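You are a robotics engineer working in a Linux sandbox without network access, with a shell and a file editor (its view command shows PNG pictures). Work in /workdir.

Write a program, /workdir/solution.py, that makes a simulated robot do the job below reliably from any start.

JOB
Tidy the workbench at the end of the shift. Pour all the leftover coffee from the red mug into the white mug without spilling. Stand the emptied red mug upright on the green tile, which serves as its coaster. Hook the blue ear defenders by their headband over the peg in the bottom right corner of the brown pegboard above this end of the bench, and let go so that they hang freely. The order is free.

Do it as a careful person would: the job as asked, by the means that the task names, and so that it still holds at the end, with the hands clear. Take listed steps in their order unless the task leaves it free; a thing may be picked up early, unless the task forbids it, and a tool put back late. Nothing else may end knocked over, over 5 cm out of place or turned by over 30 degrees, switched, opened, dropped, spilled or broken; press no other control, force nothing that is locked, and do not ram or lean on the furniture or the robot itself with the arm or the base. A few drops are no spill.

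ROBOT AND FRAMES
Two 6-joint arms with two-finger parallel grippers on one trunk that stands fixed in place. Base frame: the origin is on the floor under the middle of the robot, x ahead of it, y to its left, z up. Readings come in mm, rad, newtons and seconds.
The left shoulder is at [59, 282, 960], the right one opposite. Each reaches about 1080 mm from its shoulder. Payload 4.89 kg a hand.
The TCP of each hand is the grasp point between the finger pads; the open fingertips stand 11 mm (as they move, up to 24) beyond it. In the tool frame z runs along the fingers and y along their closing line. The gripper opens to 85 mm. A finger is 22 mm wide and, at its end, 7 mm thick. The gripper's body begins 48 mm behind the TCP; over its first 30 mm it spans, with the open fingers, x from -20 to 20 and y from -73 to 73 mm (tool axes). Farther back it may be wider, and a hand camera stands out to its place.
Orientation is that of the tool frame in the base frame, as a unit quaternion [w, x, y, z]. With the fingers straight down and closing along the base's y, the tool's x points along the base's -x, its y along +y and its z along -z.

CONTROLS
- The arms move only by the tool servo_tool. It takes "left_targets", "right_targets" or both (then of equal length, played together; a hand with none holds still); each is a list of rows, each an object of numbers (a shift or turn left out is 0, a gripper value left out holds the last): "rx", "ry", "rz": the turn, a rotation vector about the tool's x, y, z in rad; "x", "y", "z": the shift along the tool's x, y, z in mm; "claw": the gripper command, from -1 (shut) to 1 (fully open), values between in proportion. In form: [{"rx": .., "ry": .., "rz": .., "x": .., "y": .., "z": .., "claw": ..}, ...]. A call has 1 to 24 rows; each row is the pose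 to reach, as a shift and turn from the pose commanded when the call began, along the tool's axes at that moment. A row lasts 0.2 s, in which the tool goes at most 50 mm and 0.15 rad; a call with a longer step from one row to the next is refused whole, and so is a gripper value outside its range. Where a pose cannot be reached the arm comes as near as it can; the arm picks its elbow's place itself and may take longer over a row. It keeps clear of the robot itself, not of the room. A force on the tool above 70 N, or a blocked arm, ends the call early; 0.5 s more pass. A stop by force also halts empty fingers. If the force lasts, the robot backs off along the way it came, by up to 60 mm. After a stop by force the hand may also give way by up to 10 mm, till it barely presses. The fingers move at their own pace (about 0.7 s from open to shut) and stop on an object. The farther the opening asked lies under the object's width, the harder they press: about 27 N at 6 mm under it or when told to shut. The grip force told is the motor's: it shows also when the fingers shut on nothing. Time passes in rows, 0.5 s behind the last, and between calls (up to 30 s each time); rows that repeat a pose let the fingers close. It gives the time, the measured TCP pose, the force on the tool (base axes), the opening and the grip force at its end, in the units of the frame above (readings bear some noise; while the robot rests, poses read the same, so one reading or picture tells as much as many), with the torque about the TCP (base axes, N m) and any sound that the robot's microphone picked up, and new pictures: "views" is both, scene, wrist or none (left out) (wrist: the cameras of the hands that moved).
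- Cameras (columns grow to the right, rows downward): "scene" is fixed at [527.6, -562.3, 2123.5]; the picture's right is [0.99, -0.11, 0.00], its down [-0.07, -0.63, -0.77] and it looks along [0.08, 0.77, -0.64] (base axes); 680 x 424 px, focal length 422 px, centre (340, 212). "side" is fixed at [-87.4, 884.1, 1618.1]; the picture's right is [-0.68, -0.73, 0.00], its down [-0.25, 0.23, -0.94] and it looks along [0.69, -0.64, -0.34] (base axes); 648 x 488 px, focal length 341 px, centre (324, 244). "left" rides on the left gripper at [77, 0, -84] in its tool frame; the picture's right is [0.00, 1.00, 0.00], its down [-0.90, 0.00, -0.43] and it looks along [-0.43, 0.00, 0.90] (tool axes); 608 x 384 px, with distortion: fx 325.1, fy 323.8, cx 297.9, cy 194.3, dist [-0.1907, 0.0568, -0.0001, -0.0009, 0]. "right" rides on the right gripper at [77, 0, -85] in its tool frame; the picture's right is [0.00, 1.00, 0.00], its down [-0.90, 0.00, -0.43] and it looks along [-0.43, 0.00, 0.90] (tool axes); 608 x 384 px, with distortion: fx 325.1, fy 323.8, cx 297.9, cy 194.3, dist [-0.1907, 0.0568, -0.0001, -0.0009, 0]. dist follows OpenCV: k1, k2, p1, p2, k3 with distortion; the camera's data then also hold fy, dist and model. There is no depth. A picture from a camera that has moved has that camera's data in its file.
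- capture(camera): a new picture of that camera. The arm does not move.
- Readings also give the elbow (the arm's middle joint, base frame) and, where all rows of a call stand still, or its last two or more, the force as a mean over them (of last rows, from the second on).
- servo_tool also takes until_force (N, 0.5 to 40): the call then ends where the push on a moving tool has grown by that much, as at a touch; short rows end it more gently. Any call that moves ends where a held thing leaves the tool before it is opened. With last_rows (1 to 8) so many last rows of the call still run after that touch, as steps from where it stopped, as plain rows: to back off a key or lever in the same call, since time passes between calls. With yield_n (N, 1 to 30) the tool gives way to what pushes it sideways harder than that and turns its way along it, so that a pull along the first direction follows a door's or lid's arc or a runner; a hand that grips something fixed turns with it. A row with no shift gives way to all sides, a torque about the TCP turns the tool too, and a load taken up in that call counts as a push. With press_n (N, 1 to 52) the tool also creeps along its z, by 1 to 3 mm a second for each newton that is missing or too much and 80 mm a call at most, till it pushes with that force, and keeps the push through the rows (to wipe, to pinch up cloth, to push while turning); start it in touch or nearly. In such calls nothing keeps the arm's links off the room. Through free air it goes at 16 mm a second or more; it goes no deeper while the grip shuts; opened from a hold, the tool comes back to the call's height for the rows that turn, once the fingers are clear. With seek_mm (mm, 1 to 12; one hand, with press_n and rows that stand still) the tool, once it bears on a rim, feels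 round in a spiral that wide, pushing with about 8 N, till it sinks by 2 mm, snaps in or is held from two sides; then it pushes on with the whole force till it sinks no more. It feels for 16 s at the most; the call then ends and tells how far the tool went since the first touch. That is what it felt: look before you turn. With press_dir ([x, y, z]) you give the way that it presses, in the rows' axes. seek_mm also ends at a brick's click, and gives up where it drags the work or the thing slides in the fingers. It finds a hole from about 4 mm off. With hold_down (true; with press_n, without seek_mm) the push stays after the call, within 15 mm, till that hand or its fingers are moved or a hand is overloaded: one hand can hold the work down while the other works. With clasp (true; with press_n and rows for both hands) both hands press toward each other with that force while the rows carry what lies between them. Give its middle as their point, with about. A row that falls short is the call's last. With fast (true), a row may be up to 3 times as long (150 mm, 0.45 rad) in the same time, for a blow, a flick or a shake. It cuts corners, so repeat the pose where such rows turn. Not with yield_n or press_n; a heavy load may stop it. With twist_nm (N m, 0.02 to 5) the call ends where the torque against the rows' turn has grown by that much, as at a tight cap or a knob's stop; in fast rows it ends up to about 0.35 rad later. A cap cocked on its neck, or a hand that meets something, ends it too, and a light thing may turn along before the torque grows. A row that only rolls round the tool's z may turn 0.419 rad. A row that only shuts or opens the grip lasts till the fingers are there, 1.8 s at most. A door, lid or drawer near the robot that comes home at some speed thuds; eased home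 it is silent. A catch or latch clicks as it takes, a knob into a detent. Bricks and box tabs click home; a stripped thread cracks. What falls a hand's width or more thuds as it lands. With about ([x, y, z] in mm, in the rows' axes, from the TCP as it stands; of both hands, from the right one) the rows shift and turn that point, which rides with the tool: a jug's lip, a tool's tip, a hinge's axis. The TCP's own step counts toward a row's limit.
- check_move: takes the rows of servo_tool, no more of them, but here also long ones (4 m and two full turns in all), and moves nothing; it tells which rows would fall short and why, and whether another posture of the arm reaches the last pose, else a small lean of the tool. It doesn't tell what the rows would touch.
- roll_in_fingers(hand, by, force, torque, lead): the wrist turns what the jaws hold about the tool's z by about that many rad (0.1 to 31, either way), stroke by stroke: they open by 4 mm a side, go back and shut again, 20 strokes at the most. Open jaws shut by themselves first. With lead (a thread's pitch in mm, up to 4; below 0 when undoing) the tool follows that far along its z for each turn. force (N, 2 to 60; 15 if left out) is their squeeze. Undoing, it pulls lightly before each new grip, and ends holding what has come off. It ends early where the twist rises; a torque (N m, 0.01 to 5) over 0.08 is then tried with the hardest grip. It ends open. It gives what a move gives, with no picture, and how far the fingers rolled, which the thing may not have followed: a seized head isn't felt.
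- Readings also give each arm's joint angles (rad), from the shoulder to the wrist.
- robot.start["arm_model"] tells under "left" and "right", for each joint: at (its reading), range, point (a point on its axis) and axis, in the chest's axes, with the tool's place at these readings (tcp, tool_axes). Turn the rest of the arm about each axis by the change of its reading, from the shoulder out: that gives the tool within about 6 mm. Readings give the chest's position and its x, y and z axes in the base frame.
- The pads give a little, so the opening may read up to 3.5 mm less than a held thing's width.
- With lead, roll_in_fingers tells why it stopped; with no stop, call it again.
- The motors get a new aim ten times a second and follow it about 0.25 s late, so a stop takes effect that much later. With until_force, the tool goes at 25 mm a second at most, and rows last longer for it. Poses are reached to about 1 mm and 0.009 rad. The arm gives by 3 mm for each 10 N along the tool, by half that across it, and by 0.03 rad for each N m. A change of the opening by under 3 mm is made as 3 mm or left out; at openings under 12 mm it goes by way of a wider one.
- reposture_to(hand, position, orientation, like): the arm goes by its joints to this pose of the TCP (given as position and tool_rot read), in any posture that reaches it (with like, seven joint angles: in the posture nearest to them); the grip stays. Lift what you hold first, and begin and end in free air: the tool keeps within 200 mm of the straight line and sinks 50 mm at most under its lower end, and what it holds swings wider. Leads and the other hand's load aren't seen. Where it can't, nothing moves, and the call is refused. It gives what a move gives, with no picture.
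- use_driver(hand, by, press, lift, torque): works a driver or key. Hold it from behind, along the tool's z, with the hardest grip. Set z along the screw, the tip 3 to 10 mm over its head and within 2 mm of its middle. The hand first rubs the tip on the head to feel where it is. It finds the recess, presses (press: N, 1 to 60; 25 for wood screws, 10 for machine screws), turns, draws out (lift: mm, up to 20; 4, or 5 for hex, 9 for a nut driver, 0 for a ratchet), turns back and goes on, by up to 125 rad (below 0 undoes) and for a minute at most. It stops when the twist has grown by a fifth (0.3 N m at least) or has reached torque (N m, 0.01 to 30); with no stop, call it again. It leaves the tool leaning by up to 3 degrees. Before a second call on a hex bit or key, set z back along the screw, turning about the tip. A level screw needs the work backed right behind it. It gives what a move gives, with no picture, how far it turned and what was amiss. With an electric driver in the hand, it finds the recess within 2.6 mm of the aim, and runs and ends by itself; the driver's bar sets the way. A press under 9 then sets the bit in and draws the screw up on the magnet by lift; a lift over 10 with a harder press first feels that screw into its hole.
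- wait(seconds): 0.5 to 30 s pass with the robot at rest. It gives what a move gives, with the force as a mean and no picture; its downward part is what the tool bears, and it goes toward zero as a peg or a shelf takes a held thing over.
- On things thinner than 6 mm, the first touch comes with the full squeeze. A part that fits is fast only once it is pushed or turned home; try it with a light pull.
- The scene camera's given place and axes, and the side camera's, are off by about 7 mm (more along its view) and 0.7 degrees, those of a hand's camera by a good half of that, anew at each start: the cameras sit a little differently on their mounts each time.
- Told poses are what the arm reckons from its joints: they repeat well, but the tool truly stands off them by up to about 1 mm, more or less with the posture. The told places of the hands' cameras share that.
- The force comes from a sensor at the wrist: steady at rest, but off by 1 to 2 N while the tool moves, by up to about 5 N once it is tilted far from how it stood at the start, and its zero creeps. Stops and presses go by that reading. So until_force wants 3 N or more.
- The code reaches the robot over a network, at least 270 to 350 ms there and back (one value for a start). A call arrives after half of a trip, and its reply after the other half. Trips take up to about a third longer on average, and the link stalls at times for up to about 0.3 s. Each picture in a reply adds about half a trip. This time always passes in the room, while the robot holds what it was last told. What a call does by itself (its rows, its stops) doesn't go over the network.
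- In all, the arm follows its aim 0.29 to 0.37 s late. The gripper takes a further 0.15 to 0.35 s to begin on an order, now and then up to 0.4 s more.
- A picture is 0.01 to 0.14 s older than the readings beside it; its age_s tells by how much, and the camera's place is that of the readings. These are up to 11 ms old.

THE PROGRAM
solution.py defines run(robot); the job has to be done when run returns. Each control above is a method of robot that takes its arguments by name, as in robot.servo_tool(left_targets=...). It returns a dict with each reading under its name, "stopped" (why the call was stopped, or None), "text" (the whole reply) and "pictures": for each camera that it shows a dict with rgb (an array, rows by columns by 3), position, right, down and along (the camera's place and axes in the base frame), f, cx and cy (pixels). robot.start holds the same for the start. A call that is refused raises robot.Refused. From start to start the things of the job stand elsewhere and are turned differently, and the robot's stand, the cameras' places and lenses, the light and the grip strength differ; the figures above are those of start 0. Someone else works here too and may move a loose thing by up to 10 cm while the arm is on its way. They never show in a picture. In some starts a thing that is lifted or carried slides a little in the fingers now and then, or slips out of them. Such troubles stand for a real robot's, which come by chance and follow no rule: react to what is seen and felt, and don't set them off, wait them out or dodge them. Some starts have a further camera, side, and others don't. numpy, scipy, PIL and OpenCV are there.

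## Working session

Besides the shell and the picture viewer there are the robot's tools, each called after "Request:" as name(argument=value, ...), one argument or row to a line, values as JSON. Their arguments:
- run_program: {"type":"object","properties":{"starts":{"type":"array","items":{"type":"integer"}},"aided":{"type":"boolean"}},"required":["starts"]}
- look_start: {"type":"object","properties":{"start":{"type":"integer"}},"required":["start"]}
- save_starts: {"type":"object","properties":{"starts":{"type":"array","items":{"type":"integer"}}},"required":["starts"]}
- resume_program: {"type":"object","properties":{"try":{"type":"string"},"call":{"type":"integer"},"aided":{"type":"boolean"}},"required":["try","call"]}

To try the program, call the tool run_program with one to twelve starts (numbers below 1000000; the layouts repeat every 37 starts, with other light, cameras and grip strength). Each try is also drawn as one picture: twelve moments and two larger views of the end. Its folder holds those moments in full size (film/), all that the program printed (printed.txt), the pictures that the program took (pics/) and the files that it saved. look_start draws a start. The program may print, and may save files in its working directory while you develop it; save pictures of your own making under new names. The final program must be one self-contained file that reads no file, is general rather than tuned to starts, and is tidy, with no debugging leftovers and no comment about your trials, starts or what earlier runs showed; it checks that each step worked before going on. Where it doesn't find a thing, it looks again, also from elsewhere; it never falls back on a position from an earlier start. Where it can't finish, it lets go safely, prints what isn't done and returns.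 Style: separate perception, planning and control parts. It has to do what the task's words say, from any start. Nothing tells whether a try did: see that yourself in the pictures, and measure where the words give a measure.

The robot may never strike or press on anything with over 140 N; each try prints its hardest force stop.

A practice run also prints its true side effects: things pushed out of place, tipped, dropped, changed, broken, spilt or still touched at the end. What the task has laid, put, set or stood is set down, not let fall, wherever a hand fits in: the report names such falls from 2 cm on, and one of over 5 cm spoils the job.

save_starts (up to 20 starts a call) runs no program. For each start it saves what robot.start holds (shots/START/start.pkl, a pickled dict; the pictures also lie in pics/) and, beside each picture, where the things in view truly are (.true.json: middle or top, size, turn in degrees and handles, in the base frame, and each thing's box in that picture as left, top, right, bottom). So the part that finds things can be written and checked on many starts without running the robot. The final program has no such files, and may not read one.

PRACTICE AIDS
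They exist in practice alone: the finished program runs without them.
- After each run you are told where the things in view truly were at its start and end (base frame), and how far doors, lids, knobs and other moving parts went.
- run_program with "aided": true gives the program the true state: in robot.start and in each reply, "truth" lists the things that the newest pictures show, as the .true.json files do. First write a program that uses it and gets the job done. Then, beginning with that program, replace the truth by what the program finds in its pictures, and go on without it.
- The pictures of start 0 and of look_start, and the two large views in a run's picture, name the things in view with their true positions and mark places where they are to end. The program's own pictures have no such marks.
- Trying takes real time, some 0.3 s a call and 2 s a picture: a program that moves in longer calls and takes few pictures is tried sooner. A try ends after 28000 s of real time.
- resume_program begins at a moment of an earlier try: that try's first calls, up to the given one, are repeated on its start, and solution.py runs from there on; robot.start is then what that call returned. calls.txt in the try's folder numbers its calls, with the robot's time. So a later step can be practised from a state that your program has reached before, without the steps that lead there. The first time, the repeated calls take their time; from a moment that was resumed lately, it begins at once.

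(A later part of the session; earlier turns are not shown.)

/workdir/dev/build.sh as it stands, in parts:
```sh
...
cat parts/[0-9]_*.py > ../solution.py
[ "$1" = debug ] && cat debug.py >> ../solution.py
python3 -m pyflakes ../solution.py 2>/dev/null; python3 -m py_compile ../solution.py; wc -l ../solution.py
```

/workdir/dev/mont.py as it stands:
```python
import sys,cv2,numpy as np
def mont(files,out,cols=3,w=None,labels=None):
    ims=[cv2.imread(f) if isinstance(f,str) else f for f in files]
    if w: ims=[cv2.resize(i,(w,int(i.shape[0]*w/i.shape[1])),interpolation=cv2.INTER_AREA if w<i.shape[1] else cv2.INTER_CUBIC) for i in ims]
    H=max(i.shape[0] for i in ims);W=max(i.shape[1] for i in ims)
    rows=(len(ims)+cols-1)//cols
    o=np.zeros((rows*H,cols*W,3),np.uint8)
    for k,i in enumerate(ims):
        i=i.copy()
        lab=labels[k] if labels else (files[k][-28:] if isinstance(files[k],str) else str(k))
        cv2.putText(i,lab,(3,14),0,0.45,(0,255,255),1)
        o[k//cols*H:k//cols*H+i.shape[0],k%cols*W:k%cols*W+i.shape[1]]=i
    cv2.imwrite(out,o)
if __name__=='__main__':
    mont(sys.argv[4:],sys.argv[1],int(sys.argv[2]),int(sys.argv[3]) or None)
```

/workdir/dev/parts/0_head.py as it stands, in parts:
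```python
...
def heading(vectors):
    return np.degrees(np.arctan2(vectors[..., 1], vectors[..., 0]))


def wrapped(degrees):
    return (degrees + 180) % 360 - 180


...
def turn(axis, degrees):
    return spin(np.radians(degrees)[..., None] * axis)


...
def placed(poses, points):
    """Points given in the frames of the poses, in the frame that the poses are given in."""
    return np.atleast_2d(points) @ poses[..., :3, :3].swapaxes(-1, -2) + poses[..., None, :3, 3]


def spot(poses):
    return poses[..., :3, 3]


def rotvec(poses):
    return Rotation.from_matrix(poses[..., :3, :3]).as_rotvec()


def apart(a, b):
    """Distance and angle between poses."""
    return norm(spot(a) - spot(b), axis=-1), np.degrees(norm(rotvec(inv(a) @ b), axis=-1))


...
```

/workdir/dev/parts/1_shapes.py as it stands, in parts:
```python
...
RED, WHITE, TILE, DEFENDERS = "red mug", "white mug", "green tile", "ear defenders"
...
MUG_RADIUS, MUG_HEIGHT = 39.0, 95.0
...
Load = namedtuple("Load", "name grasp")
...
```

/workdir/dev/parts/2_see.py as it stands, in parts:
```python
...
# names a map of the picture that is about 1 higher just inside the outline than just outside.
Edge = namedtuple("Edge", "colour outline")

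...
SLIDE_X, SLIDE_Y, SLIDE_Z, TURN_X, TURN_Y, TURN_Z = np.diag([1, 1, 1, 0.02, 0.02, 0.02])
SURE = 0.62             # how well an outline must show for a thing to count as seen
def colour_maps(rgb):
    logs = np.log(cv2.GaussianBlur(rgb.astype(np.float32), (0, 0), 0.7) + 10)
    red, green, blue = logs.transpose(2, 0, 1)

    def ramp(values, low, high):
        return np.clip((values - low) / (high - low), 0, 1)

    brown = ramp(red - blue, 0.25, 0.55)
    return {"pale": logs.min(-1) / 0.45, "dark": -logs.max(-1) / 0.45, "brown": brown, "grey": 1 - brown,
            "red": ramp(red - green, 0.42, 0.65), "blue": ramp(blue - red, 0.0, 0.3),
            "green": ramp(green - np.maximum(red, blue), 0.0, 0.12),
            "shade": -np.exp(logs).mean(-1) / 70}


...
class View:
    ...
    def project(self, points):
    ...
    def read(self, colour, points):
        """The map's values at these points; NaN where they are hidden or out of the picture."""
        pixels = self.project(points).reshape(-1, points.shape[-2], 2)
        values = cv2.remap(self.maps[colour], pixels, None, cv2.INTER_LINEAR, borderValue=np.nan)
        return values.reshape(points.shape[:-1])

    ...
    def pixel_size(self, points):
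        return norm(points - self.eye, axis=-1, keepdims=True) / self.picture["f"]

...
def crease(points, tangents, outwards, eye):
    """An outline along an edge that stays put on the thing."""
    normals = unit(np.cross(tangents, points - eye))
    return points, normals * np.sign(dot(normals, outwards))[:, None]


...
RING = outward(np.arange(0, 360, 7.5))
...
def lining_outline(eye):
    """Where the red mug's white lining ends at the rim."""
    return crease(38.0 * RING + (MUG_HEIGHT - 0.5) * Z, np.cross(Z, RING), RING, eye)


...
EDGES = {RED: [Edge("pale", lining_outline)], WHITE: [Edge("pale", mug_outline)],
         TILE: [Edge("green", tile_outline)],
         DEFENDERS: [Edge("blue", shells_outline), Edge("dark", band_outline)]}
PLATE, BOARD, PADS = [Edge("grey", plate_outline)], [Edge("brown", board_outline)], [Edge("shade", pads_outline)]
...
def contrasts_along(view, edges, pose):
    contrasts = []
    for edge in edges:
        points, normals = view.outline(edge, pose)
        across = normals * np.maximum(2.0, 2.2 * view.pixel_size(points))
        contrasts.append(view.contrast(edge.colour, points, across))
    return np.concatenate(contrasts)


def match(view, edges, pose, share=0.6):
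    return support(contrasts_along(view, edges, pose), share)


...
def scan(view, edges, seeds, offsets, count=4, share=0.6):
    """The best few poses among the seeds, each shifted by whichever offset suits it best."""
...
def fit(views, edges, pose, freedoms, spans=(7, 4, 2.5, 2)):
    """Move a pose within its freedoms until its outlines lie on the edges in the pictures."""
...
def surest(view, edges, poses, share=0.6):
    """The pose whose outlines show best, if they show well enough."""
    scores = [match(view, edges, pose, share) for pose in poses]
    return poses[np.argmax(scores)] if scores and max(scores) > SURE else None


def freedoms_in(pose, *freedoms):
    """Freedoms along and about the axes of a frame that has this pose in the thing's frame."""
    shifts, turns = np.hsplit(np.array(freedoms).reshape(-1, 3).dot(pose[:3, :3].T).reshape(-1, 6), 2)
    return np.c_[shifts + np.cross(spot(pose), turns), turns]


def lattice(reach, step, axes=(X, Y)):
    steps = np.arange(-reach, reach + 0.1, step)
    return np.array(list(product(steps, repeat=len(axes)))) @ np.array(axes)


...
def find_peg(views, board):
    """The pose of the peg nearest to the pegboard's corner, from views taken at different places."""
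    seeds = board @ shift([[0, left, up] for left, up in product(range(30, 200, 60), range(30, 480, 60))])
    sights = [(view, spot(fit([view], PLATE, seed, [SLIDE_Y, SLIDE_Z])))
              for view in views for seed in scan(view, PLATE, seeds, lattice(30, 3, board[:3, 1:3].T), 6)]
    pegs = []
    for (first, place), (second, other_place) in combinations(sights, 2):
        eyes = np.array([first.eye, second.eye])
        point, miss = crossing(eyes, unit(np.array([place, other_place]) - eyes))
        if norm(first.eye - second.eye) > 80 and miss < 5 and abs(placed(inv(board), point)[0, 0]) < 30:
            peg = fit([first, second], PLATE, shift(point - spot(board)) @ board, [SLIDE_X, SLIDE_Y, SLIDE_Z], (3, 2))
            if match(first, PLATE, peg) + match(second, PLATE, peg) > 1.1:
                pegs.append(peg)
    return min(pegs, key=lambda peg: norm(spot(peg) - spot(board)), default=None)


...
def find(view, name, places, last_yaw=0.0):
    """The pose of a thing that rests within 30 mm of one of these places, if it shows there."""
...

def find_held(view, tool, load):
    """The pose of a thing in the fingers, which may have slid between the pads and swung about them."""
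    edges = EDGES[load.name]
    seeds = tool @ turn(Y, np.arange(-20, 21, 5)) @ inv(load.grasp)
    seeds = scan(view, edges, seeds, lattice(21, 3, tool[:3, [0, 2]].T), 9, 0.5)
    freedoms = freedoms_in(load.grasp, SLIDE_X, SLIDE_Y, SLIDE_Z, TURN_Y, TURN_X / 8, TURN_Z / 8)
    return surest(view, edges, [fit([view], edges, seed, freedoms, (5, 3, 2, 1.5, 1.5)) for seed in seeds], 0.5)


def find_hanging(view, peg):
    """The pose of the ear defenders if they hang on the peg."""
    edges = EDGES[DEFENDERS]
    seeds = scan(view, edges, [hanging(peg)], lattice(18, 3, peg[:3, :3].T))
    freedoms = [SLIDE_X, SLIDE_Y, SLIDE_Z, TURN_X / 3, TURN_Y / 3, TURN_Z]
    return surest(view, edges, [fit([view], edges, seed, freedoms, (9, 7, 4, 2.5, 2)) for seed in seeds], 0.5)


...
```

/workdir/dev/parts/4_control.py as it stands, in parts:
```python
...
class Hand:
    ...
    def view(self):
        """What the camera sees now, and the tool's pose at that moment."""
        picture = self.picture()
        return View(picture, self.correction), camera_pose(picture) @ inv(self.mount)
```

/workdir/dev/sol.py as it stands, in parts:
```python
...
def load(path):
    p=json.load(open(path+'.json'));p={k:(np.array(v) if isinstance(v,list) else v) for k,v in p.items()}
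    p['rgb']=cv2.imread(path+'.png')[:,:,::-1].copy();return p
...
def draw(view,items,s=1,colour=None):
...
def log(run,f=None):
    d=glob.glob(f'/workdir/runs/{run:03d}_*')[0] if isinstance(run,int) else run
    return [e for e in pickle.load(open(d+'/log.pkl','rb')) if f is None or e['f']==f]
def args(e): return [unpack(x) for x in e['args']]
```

View /tmp/a.png

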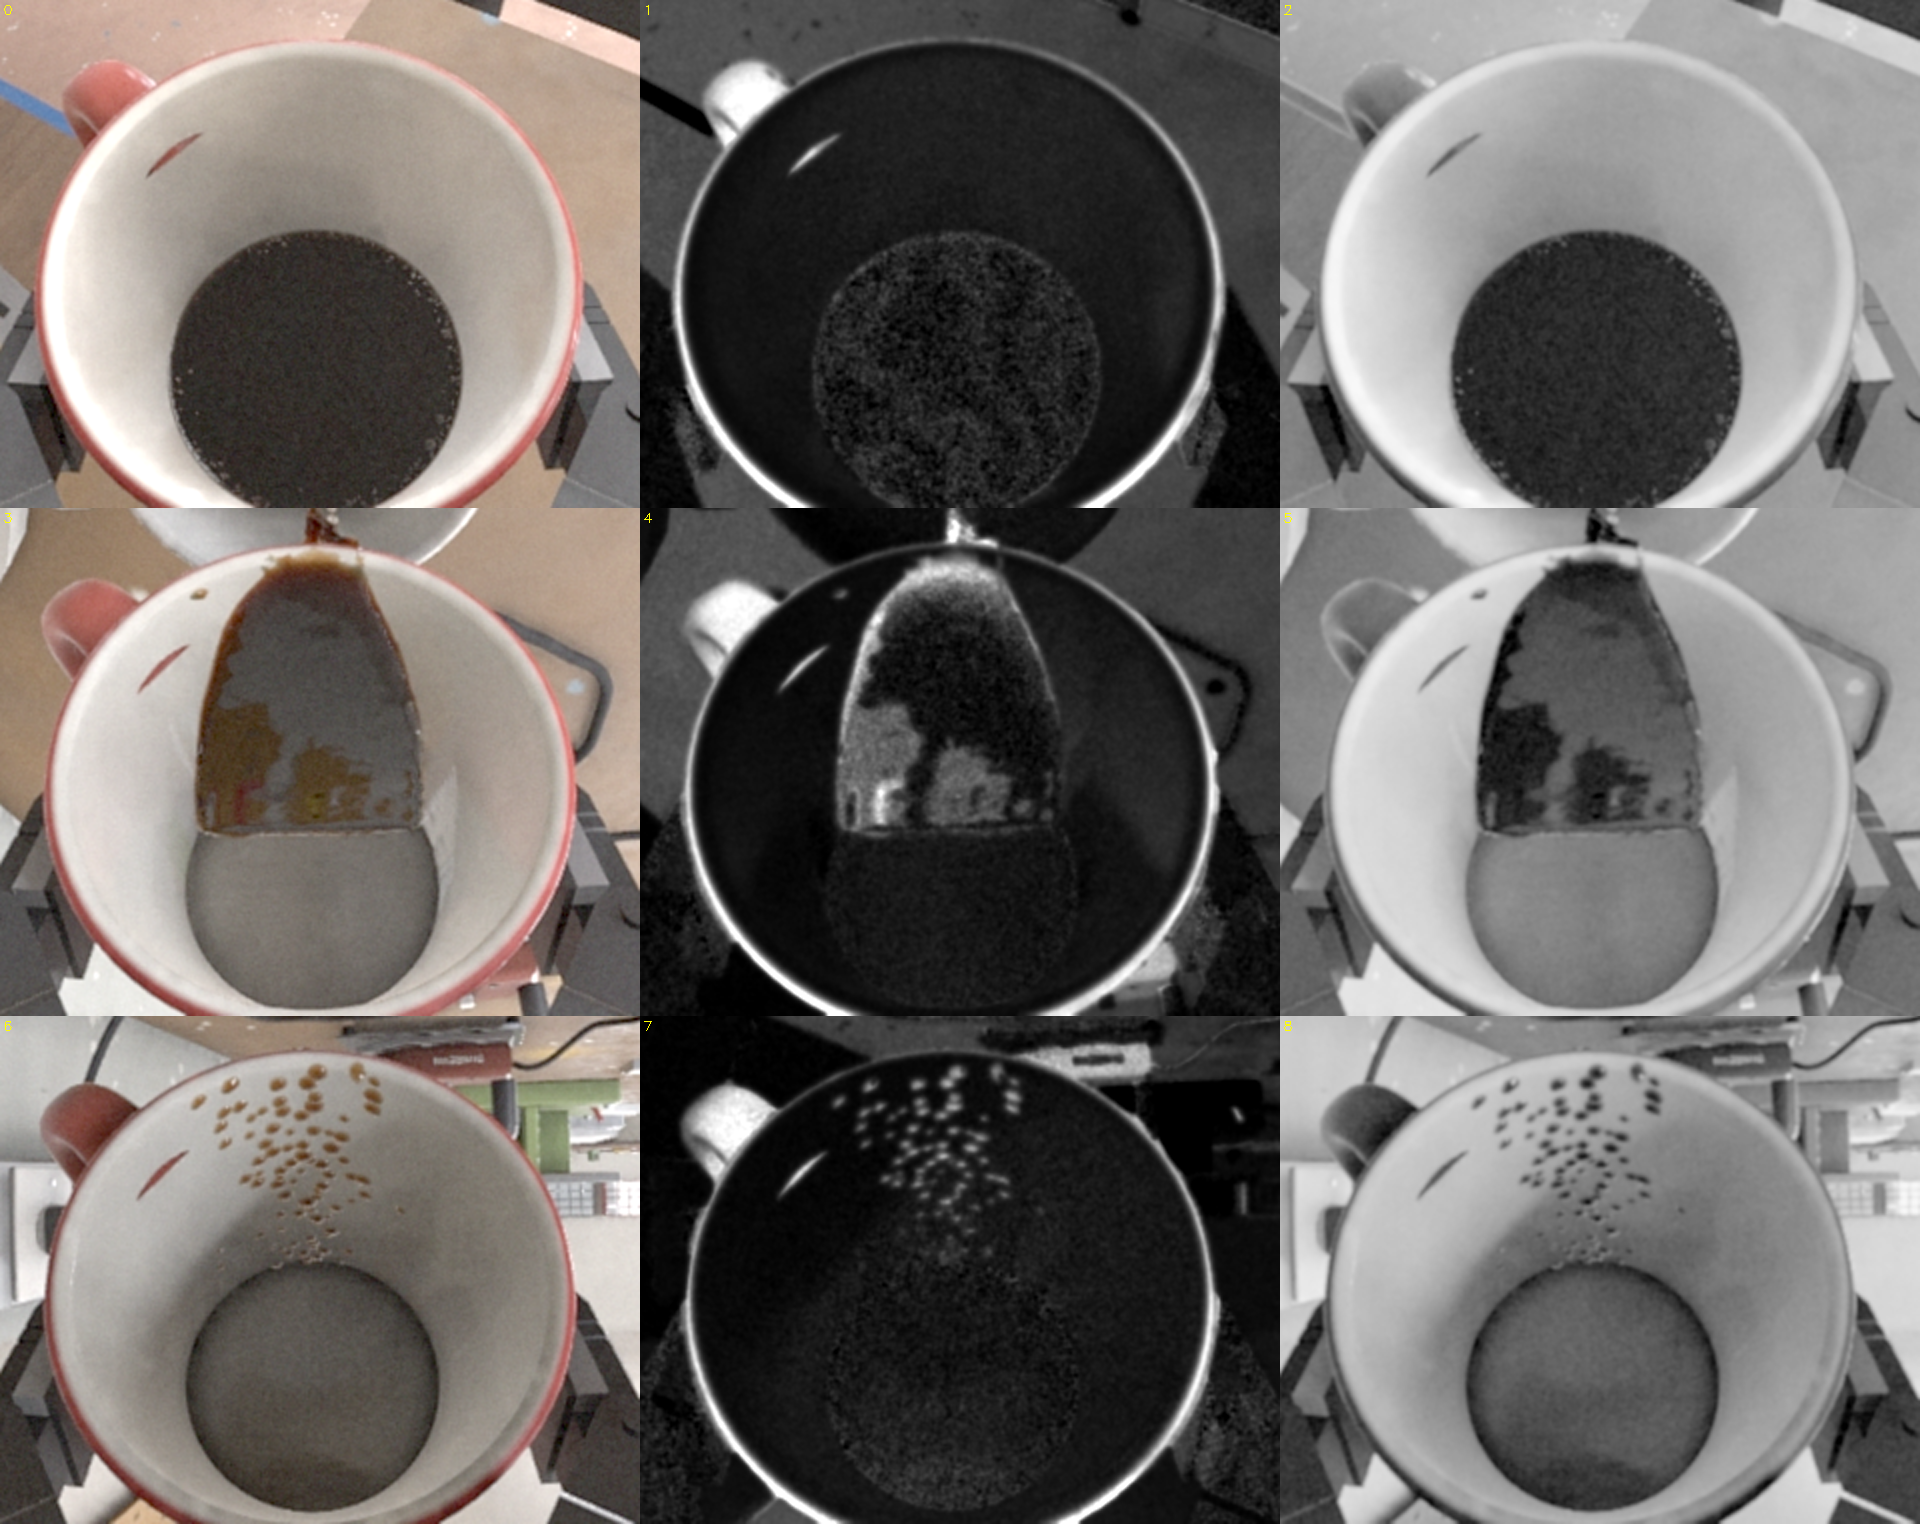

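```bash
cd /workdir/dev; python3 - <<'EOF'
s=open('parts/2_see.py').read()
s=s.replace('''Edge = namedtuple("Edge", "colour outline")''','''# slack is how far (mm) the outline may lie off the real edge.
Edge = namedtuple("Edge", "colour outline slack", defaults=[2.0])''')
s=s.replace('''    return {"pale": logs.min(-1) / 0.45, "dark": -logs.max(-1) / 0.45, "brown": brown, "grey": 1 - brown,
''','''    return {"white": logs.min(-1) / 0.8 - np.minimum(red - green, 0.55) / 0.35,
            "dark": -logs.max(-1) / 0.45, "brown": brown, "grey": 1 - brown,
''')
s=s.replace('"pale"','"white"')
s=s.replace('''EDGES = {RED: [Edge("white", lining_outline)]''','''EDGES = {RED: [Edge("white", lining_outline, 0.8)]''')
s=s.replace("np.maximum(2.0, 2.2 * view.pixel_size(points))","np.maximum(edge.slack, 2.2 * view.pixel_size(points))")
s=s.replace("crease(38.0 * RING + (MUG_HEIGHT - 0.5) * Z","crease(37.7 * RING + (MUG_HEIGHT - 0.7) * Z")
a=s.index("def find_held");b=s.index("def find_hanging")
s=s[:a]+'''def find_held(view, tool, load):
    """The pose of a thing in the fingers, which may have slid between the pads and swung about them."""
    edges, expected = EDGES[load.name], tool @ inv(load.grasp)
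    swung = tool @ turn(Y, np.arange(-20, 21, 5)) @ inv(load.grasp)
    seeds = [expected] + scan(view, edges, swung, lattice(21, 3, tool[:3, [0, 2]].T), 9, 0.5)
    freedoms = freedoms_in(load.grasp, SLIDE_X, SLIDE_Y, SLIDE_Z, TURN_Y, TURN_X / 8, TURN_Z / 8)
    fits = [fit([view], edges, seed, freedoms, (5, 3, 2, 1.5, 1.2, 1.2)) for seed in seeds]
    scores = [match(view, edges, pose, 0.5) - 0.005 * apart(pose, expected)[1] for pose in fits]
    return surest(view, edges, [fits[np.argmax(scores)]], 0.5)


'''+s[b:]
s=s.replace('''            if match(first, PLATE, peg) + match(second, PLATE, peg) > 1.1:
                pegs.append(peg)
    return min(pegs, key=lambda peg: norm(spot(peg) - spot(board)), default=None)
''','''            score = min(match(first, PLATE, peg), match(second, PLATE, peg))
            if score > SURE:
                pegs.append((score - norm(spot(peg) - spot(board)) / 300, peg))
    return max(pegs, key=lambda option: option[0])[1] if pegs else None
''')
open('parts/2_see.py','w').write(s)
s=open('sol.py').read().replace("'pale'","'white'");open('sol.py','w').write(s)
s=open('debug.py').read().replace('"pale"','"white"');open('debug.py','w').write(s)
EOF
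cat >> sol.py <<'EOF'
def terr(name,T,th):
    key={RED:"mug",WHITE:"mug",TILE:"subway tile",DEFENDERS:"ear defenders"}[name];tt=[t for t in th or [] if t['name']==key]
    if T is None or not tt:return ''
    c=placed(T,{RED:[18.5,0,47.5],WHITE:[18.5,0,47.5],TILE:[0,0,4],DEFENDERS:[0,46.6,7.7]}[name])[0];t=min(tt,key=lambda t:norm(t['centre']-c))
    o=f"ERR {c-t['centre']} yaw {wrapped((heading(T[:3,0])-t['yaw'])*(1+(name==TILE)))/(1+(name==TILE)):.0f} dtilt {np.degrees(np.arccos(min(1,T[2,2])))-t['tilt']:.0f}"
    if name==DEFENDERS:o+=f" h@{placed(inv(T),t['handles'][0])[0]}"
    return o
EOF
cat > replay.py <<'EOF'
from sol import *
fs=sys.argv[1].split(',')
for run in sys.argv[2:]:
  for d in sorted(glob.glob(f'/workdir/runs/{int(run):03d}_*')):
    if not os.path.exists(d+'/log.pkl'):continue
    print(d);last={}
    for e in log(d):
        f=e['f']
        if f not in fs:continue
        a=args(e)
        if f=='find_held':
            l=a[2]
            if l.name in last and last[l.name][1] is not None and np.allclose(last[l.name][1],l.grasp):a[2]=last[l.name][0]
        r=globals()[f](*a)
        if f=='find':print(e['n'],a[1],None if r is None else f'{spot(r)} {match(a[0],EDGES[a[1]],r):.2f}',terr(a[1],r,e['truth']),'' if (r is None)==(e['result'] is None) else 'CHANGED')
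        elif f=='find_held':
            v,tool,l=a
            last[l.name]=(l if r is None else Load(l.name,inv(r)@tool),None if e['result'] is None else inv(e['result'])@tool)
            print(e['n'],l.name,None if r is None else f"{match(v,EDGES[l.name],r,.5):.2f} d {spot(inv(tool)@r)-spot(inv(l.grasp))} rot {np.degrees(rotvec(inv(tool)@r@l.grasp))}",terr(l.name,r,e['truth']))
        elif f=='coffee_shows':print(e['n'],r)
        else:print(e['n'],f,None if r is None else (spot(r),heading(r[:3,0]).round(1)))
EOF
OMP_NUM_THREADS=1 python3 replay.py find,find_held,find_peg 9
```

```text
/workdir/runs/009_start0
13 find_peg (array([1031.6,  382. , 1603.1]), np.float64(4.1))
15 ear defenders [422.2 485.7 901. ] 0.89 ERR [-2.4 -3.8 -0.1] yaw 0 dtilt 9 h@[ -1.2 134.4  -1.8] 
15 green tile None  
15 red mug None  
15 white mug [739.7 298.8 860. ] 0.90 ERR [ 0.2 -1.2  0.5] yaw 0 dtilt 0 
17 green tile [881.3 109.1 860. ] 0.88 ERR [ 0.3 -1.9 -0. ] yaw -0 dtilt 0 
17 red mug [606.7 151.3 860. ] 0.92 ERR [ 0.9 -2.6  0.5] yaw 0 dtilt 0 
20 ear defenders [423.3 489.5 901. ] 0.82 ERR [-0.3 -0.3 -0.1] yaw 2 dtilt 9 h@[  2.1 138.2  -1.2] 
23 ear defenders [424.8 489.6 901. ] 0.87 ERR [ 1.5 -0.2 -0.1] yaw 2 dtilt 9 h@[  4.3 138.7  -1.1] 
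25 ear defenders [424.6 489.7 901. ] 0.89 ERR [ 1.3 -0.2 -0.1] yaw 2 dtilt 10 h@[  3.9 138.7  -1.1] 
29 ear defenders 0.83 d [0.6 2.8 2.4] rot [ 0.   2.3 -0. ] ERR [0.7 0.3 0.3] yaw 0 dtilt 10 h@[  2.3 139.8  -0.7]
30 ear defenders 0.82 d [-0.1  0.   0.1] rot [-0. -0. -0.] ERR [0.8 0.3 0.3] yaw 0 dtilt 10 h@[  2.4 139.7  -0.7]
34 ear defenders 0.80 d [-0.1 -0.4  6.2] rot [0.2 1.3 0.2] ERR [-1.   0.2  0.6] yaw 1 dtilt -10 h@[  0.5 139.3  -0.5]
36 ear defenders 0.68 d [ 1.3 -0.2 -0.6] rot [ 0.2 -0.1  0.1] ERR [-1.5  0.  -1. ] yaw -0 dtilt -10 h@[ -0.2 140.3  -0.5]
39 ear defenders 0.69 d [-0.4 -0.1  0.7] rot [-0.  -4.1 -0.2] ERR [-0.1 -0.4 -1.3] yaw -0 dtilt -10 h@[ -0.2 140.6  -0.1]
42 ear defenders 0.73 d [-0.1  0.  -0. ] rot [-0.   0.   0.1] ERR [-0.3 -0.5 -1.3] yaw -1 dtilt -10 h@[ -0.3 140.    0.1]
44 ear defenders 0.74 d [0.1 0.1 0.1] rot [-0.1 -0.1 -0. ] ERR [-0.9 -0.  -1.2] yaw 0 dtilt -11 h@[ -0.6 140.2  -0.9]
46 ear defenders 0.72 d [-0.2  0.1 -0.3] rot [-0.2  0.1  0.1] ERR [-1.1 -0.5 -0.2] yaw 0 dtilt -10 h@[ -0.1 139.8  -0.5]
49 ear defenders 0.75 d [-1.4  0.   0.8] rot [ 0.1 -4.8 -0.1] ERR [-0.8 -0.8 -0.2] yaw -0 dtilt -10 h@[ -0.9 139.4   0. ]
52 ear defenders 0.82 d [-0.8 -0.1  0. ] rot [0.1 0.3 0.1] ERR [-0.5 -0.   0.6] yaw -0 dtilt -11 h@[ -0.2 138.9   0.6]
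54 ear defenders 0.83 d [ 0.3  0.  -0. ] rot [-0.1 -0.1 -0. ] ERR [-0.2  0.3  0.1] yaw 0 dtilt -11 h@[ -0.1 138.8  -0. ]
56 ear defenders 0.79 d [-0.3  0.2 -0.4] rot [-0.3  0.  -0. ] ERR [-0.6  0.1  1.2] yaw 0 dtilt -10 h@[ -0.2 138.9   0. ]
59 ear defenders 0.81 d [-0.7 -0.1  0.7] rot [ 0.2 -4.4  0. ] ERR [-0.  -0.   0.6] yaw 0 dtilt -10 h@[ -0.1 138.7   0.2]
66 ear defenders 0.86 d [ 2.9 -0.6  1.7] rot [0.5 3.3 0.2] ERR [-0.4  1.   0.3] yaw -0 dtilt 11 h@[ -0.7 140.1   1.7]
73 ear defenders [425.3 488.1 901. ] 0.85 ERR [ 1.8  0.1 -0.1] yaw 1 dtilt 9 h@[  2.7 139.3  -1. ] 
76 ear defenders [424.5 488.1 901. ] 0.82 ERR [ 0.3  0.2 -0.1] yaw 0 dtilt 10 h@[  0.1 139.1  -1.1] 
78 ear defenders [424.5 487.8 901. ] 0.90 ERR [ 1.2 -0.3 -0.1] yaw 1 dtilt 10 h@[  2.8 138.8  -1.1] 
82 ear defenders 0.67 d [ 2.8 -1.5  4.7] rot [ 0.7  5.8 -0.4] ERR [-0.8  0.8  0.7] yaw 1 dtilt 10 h@[  1.  140.3  -0.1]
83 ear defenders 0.70 d [0.3 0.1 0.3] rot [ 0.4 -0.2 -0.4] ERR [-0.5  0.9  1.5] yaw 1 dtilt 10 h@[  1.4 140.4  -0.1]
87 ear defenders 0.82 d [-1.7  3.1  1.2] rot [ 0.  -0.1  0.5] ERR [1.3 0.7 1. ] yaw -1 dtilt -10 h@[  1.6 137.7  -0.3]
89 ear defenders 0.68 d [ 2.2 -0.5 -1.6] rot [-0.1 -0.1  0.3] ERR [-0.5 -0.4 -0.7] yaw 0 dtilt -10 h@[  0.8 140.9  -0.5]
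92 ear defenders 0.67 d [-0.  -0.1  0.2] rot [-0.4 -4.6  0.1] ERR [-0.7 -1.  -2.1] yaw -1 dtilt -10 h@[ -0.5 140.5  -0.3]
95 ear defenders 0.75 d [-2.5  0.2  1.6] rot [-0.2 -0.1  0.2] ERR [ 0.1 -0.7  1.4] yaw -0 dtilt -10 h@[ -0.5 137.9   0.1]
97 ear defenders 0.79 d [ 1.  -0.1 -0.7] rot [-0.   0.1  0.1] ERR [ 0.2 -0.5  0.1] yaw -0 dtilt -10 h@[ -0.8 139.6   0.5]
99 ear defenders 0.69 d [ 1.4  0.  -1. ] rot [-0.1 -0.  -0.1] ERR [-0.5 -0.6 -0.8] yaw 0 dtilt -10 h@[ -0.5 141.   -0.6]
102 ear defenders 0.69 d [-0.1 -0.1  0.5] rot [-0.  -4.  -0.1] ERR [-0.5 -1.  -0.9] yaw -1 dtilt -10 h@[ -0.5 140.4  -0.4]
105 ear defenders 0.70 d [-0.2  0.1  0. ] rot [-0.1 -0.1  0. ] ERR [-0.6 -0.5 -0.7] yaw 0 dtilt -11 h@[ -1.  140.4  -0.9]
107 ear defenders 0.82 d [-1.7  0.2  0. ] rot [-0.2  0.5  0. ] ERR [-1.  -0.6  1. ] yaw -0 dtilt -11 h@[ -0.2 139.2   0.2]
109 ear defenders 0.73 d [ 1.  -0.1 -0.4] rot [ 0.1 -0.1  0.1] ERR [-1.1 -0.3 -0.2] yaw 0 dtilt -10 h@[ -0.9 140.3  -0.2]
112 ear defenders 0.77 d [10.1  0.2  0.9] rot [-0.1 -2.   0.2] ERR [-0.2 -0.4  0.8] yaw 0 dtilt -11 h@[  0.  138.3   0.5]
118 ear defenders None  
120 ear defenders None  
122 ear defenders None  
124 ear defenders None  
126 ear defenders None  
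129 white mug [740.2 301.5 860. ] 0.88 ERR [0.7 1.5 0.5] yaw 0 dtilt 0 
131 red mug [608.1 152.8 860. ] 0.96 ERR [ 1.4 -0.8  0.5] yaw -3 dtilt 0 
135 red mug [606.1 152.7 860. ] 0.72 ERR [ 0.3 -1.2  0.5] yaw 0 dtilt 0 
137 red mug [606.3 152.3 860. ] 0.65 ERR [ 0.6 -1.5  0.5] yaw 0 dtilt 0 
141 red mug 0.98 d [ 2.3  0.6 -0.4] rot [-0.1  1.1 -0.2] ERR [-0.4 -0.6  2.8] yaw 0 dtilt 1
143 red mug 0.99 d [0.6 0.1 1.1] rot [-0.   0.9 -0.1] ERR [ 0.5 -2.3  2.3] yaw -0 dtilt -2
143 white mug [739.2 297.  860. ] 0.90 ERR [-0.3 -3.   0.5] yaw 0 dtilt 0 
146 red mug 0.98 d [-0.2 -0.2  3.6] rot [0.1 0.5 0.2] ERR [-2.  -3.7  0.6] yaw -5 dtilt -2
146 white mug [739.9 298.2 860. ] 0.93 ERR [ 0.4 -1.8  0.5] yaw 0 dtilt 0 
148 red mug 0.99 d [-0.2 -0.2 -0.3] rot [ 0.1 -0.2  0.1] ERR [-1.6 -3.6 -1.2] yaw -5 dtilt -1
150 red mug 0.98 d [-0.3 -0.2 -0.5] rot [ 0.1 -0.4  0.1] ERR [-2.1 -2.5 -1.7] yaw -2 dtilt -1
153 red mug 1.00 d [ 2.  -0.   3.6] rot [0. 3. 0.] ERR [-1.4 -1.8 -3.3] yaw 2 dtilt -2
156 red mug 0.92 d [-0.2  0.  -0.2] rot [-0.  -0.2 -0. ] ERR [-0.9 -0.5 -3.3] yaw 4 dtilt -2
161 red mug 0.92 d [ 0.  0. -0.] rot [-0.  0. -0.] ERR [-1.  -0.5 -3.3] yaw 4 dtilt -2
161 white mug None  
163 red mug 0.93 d [0.  0.  0.1] rot [-0.  0. -0.] ERR [-1.  -0.5 -3.3] yaw 4 dtilt -2
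163 white mug None  
165 red mug 0.92 d [0. 0. 0.] rot [-0.  0. -0.] ERR [-1.  -0.5 -3.3] yaw 4 dtilt -2
165 white mug None  
167 red mug 0.93 d [-0.   0.  -0.1] rot [-0. -0. -0.] ERR [-1.  -0.5 -3.3] yaw 4 dtilt -2
167 white mug None  
169 red mug 0.93 d [0.  0.  0.1] rot [-0.   0.1 -0. ] ERR [-1.  -0.5 -3.3] yaw 4 dtilt -2
169 white mug None  
171 red mug 0.93 d [-0.   0.  -0.1] rot [-0.  -0.1 -0. ] ERR [-1.  -0.5 -3.3] yaw 4 dtilt -2
171 white mug None  
173 red mug 0.93 d [-0.   0.  -0.1] rot [-0.  -0.1 -0. ] ERR [-1.  -0.5 -3.3] yaw 4 dtilt -2
173 white mug None  
175 red mug 0.93 d [0.  0.  0.1] rot [-0.   0.1 -0. ] ERR [-1.  -0.5 -3.3] yaw 4 dtilt -2
175 white mug None  
177 red mug 0.92 d [0.  0.  0.1] rot [-0.  0. -0.] ERR [-1.  -0.5 -3.3] yaw 4 dtilt -2
177 white mug None  
179 red mug 0.93 d [0. 0. 0.] rot [-0.  0. -0.] ERR [-1.  -0.4 -3.4] yaw 4 dtilt -2
179 white mug None  
183 red mug 1.00 d [ 0.3 -0.1 -0. ] rot [0.  0.1 0.1] ERR [-3.3 -1.1  2.1] yaw -6 dtilt -2
190 red mug [609.  153.7 860. ] 0.94 ERR [-1.9 -0.5  0.5] yaw -0 dtilt 0 
193 red mug [610.8 153.8 860. ] 0.71 ERR [-0.1 -0.5  0.5] yaw -0 dtilt 0 
195 red mug [611.1 153.8 860. ] 0.66 ERR [ 0.2 -0.5  0.5] yaw -0 dtilt 0 
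199 red mug 0.98 d [-2.   0.1  2. ] rot [-0.1  1.4 -0.2] ERR [-0.7 -1.4  2.6] yaw 0 dtilt 1
202 red mug 1.00 d [0.6 0.1 7.9] rot [-0.   4.6 -0. ] ERR [ 0.6 -3.   2.4] yaw 0 dtilt -2
202 green tile [880.6 110.4 860. ] 0.93 ERR [-0.4 -0.6  0. ] yaw -1 dtilt 0 
205 red mug 1.00 d [-2.2 -0.   1.6] rot [0.  0.2 0. ] ERR [ 1.  -2.2  3.1] yaw 1 dtilt 1
210 red mug [880.3 109.6 868. ] 0.72 ERR [ 4.8 10.6  0.5] yaw 38 dtilt 0 
```

```bash
cd /workdir/dev; sed -i 's/crease(37.7 \* RING/crease(38.2 * RING/' parts/2_see.py; cat > t1.py <<'EOF'
from sol import *
ims=[];lab=[]
for e in log(9,'find'):
    if e['n'] in (135,137,210):
        a=args(e);v=a[0];r=find(*a);c=v.project(spot(r)[None]+90*Z)[0]
        print(contrasts_along(v,EDGES[RED],r))
        v.maps['w']=np.clip(v.maps['white']/5-0.4,0,1)
        for col in (None,'w'):
            im=draw(v,[(EDGES[RED],r)],3,col);x0,y0=np.maximum(0,(c*3-310).astype(int));ims.append(im[y0:y0+620,x0:x0+620])
mont(ims[::2]+ims[1::2],'/tmp/a.png',3)
EOF
OMP_NUM_THREADS=1 python3 t1.py
```

```text
[2.1 2.4 2.7 2.9 3.1 2.4 2.7 2.8 3.  3.1 3.3 3.4 3.4 3.4 3.5 3.5 3.5 3.3 3.4 3.2 3.  3.  2.7 2.7 2.6 2.4 2.2 2.1 2.2 1.9 1.8 1.5 1.4 1.1 1.1 0.8 0.7 0.6 0.4 0.3 0.3 0.1 0.2 0.4 0.5 1.  1.  1.3]
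[1.8 2.4 2.4 2.6 2.3 2.6 3.  2.9 3.2 3.2 3.4 3.3 3.5 3.4 3.5 3.4 3.4 3.3 3.3 3.2 3.2 3.1 3.1 2.9 2.7 2.4 2.3 2.3 2.2 2.  1.9 1.7 1.3 0.9 0.8 0.5 0.4 0.3 0.2 0.  0.1 0.1 0.1 0.2 0.4 0.1 1.  1.1]
[2.7 3.1 3.1 3.2 3.  3.  2.8 2.9 2.7 2.9 2.7 2.5 2.3 2.2 2.1 1.9 1.8 1.8 1.8 1.8 1.8 1.6 1.5 0.5 1.4 1.5 1.5 1.2 1.1 1.  1.  1.2 1.2 1.1 0.6 0.9 0.1 1.2 1.4 0.3 1.6 1.8 1.9 2.8 2.9 3.1 3.1 3.3]
```

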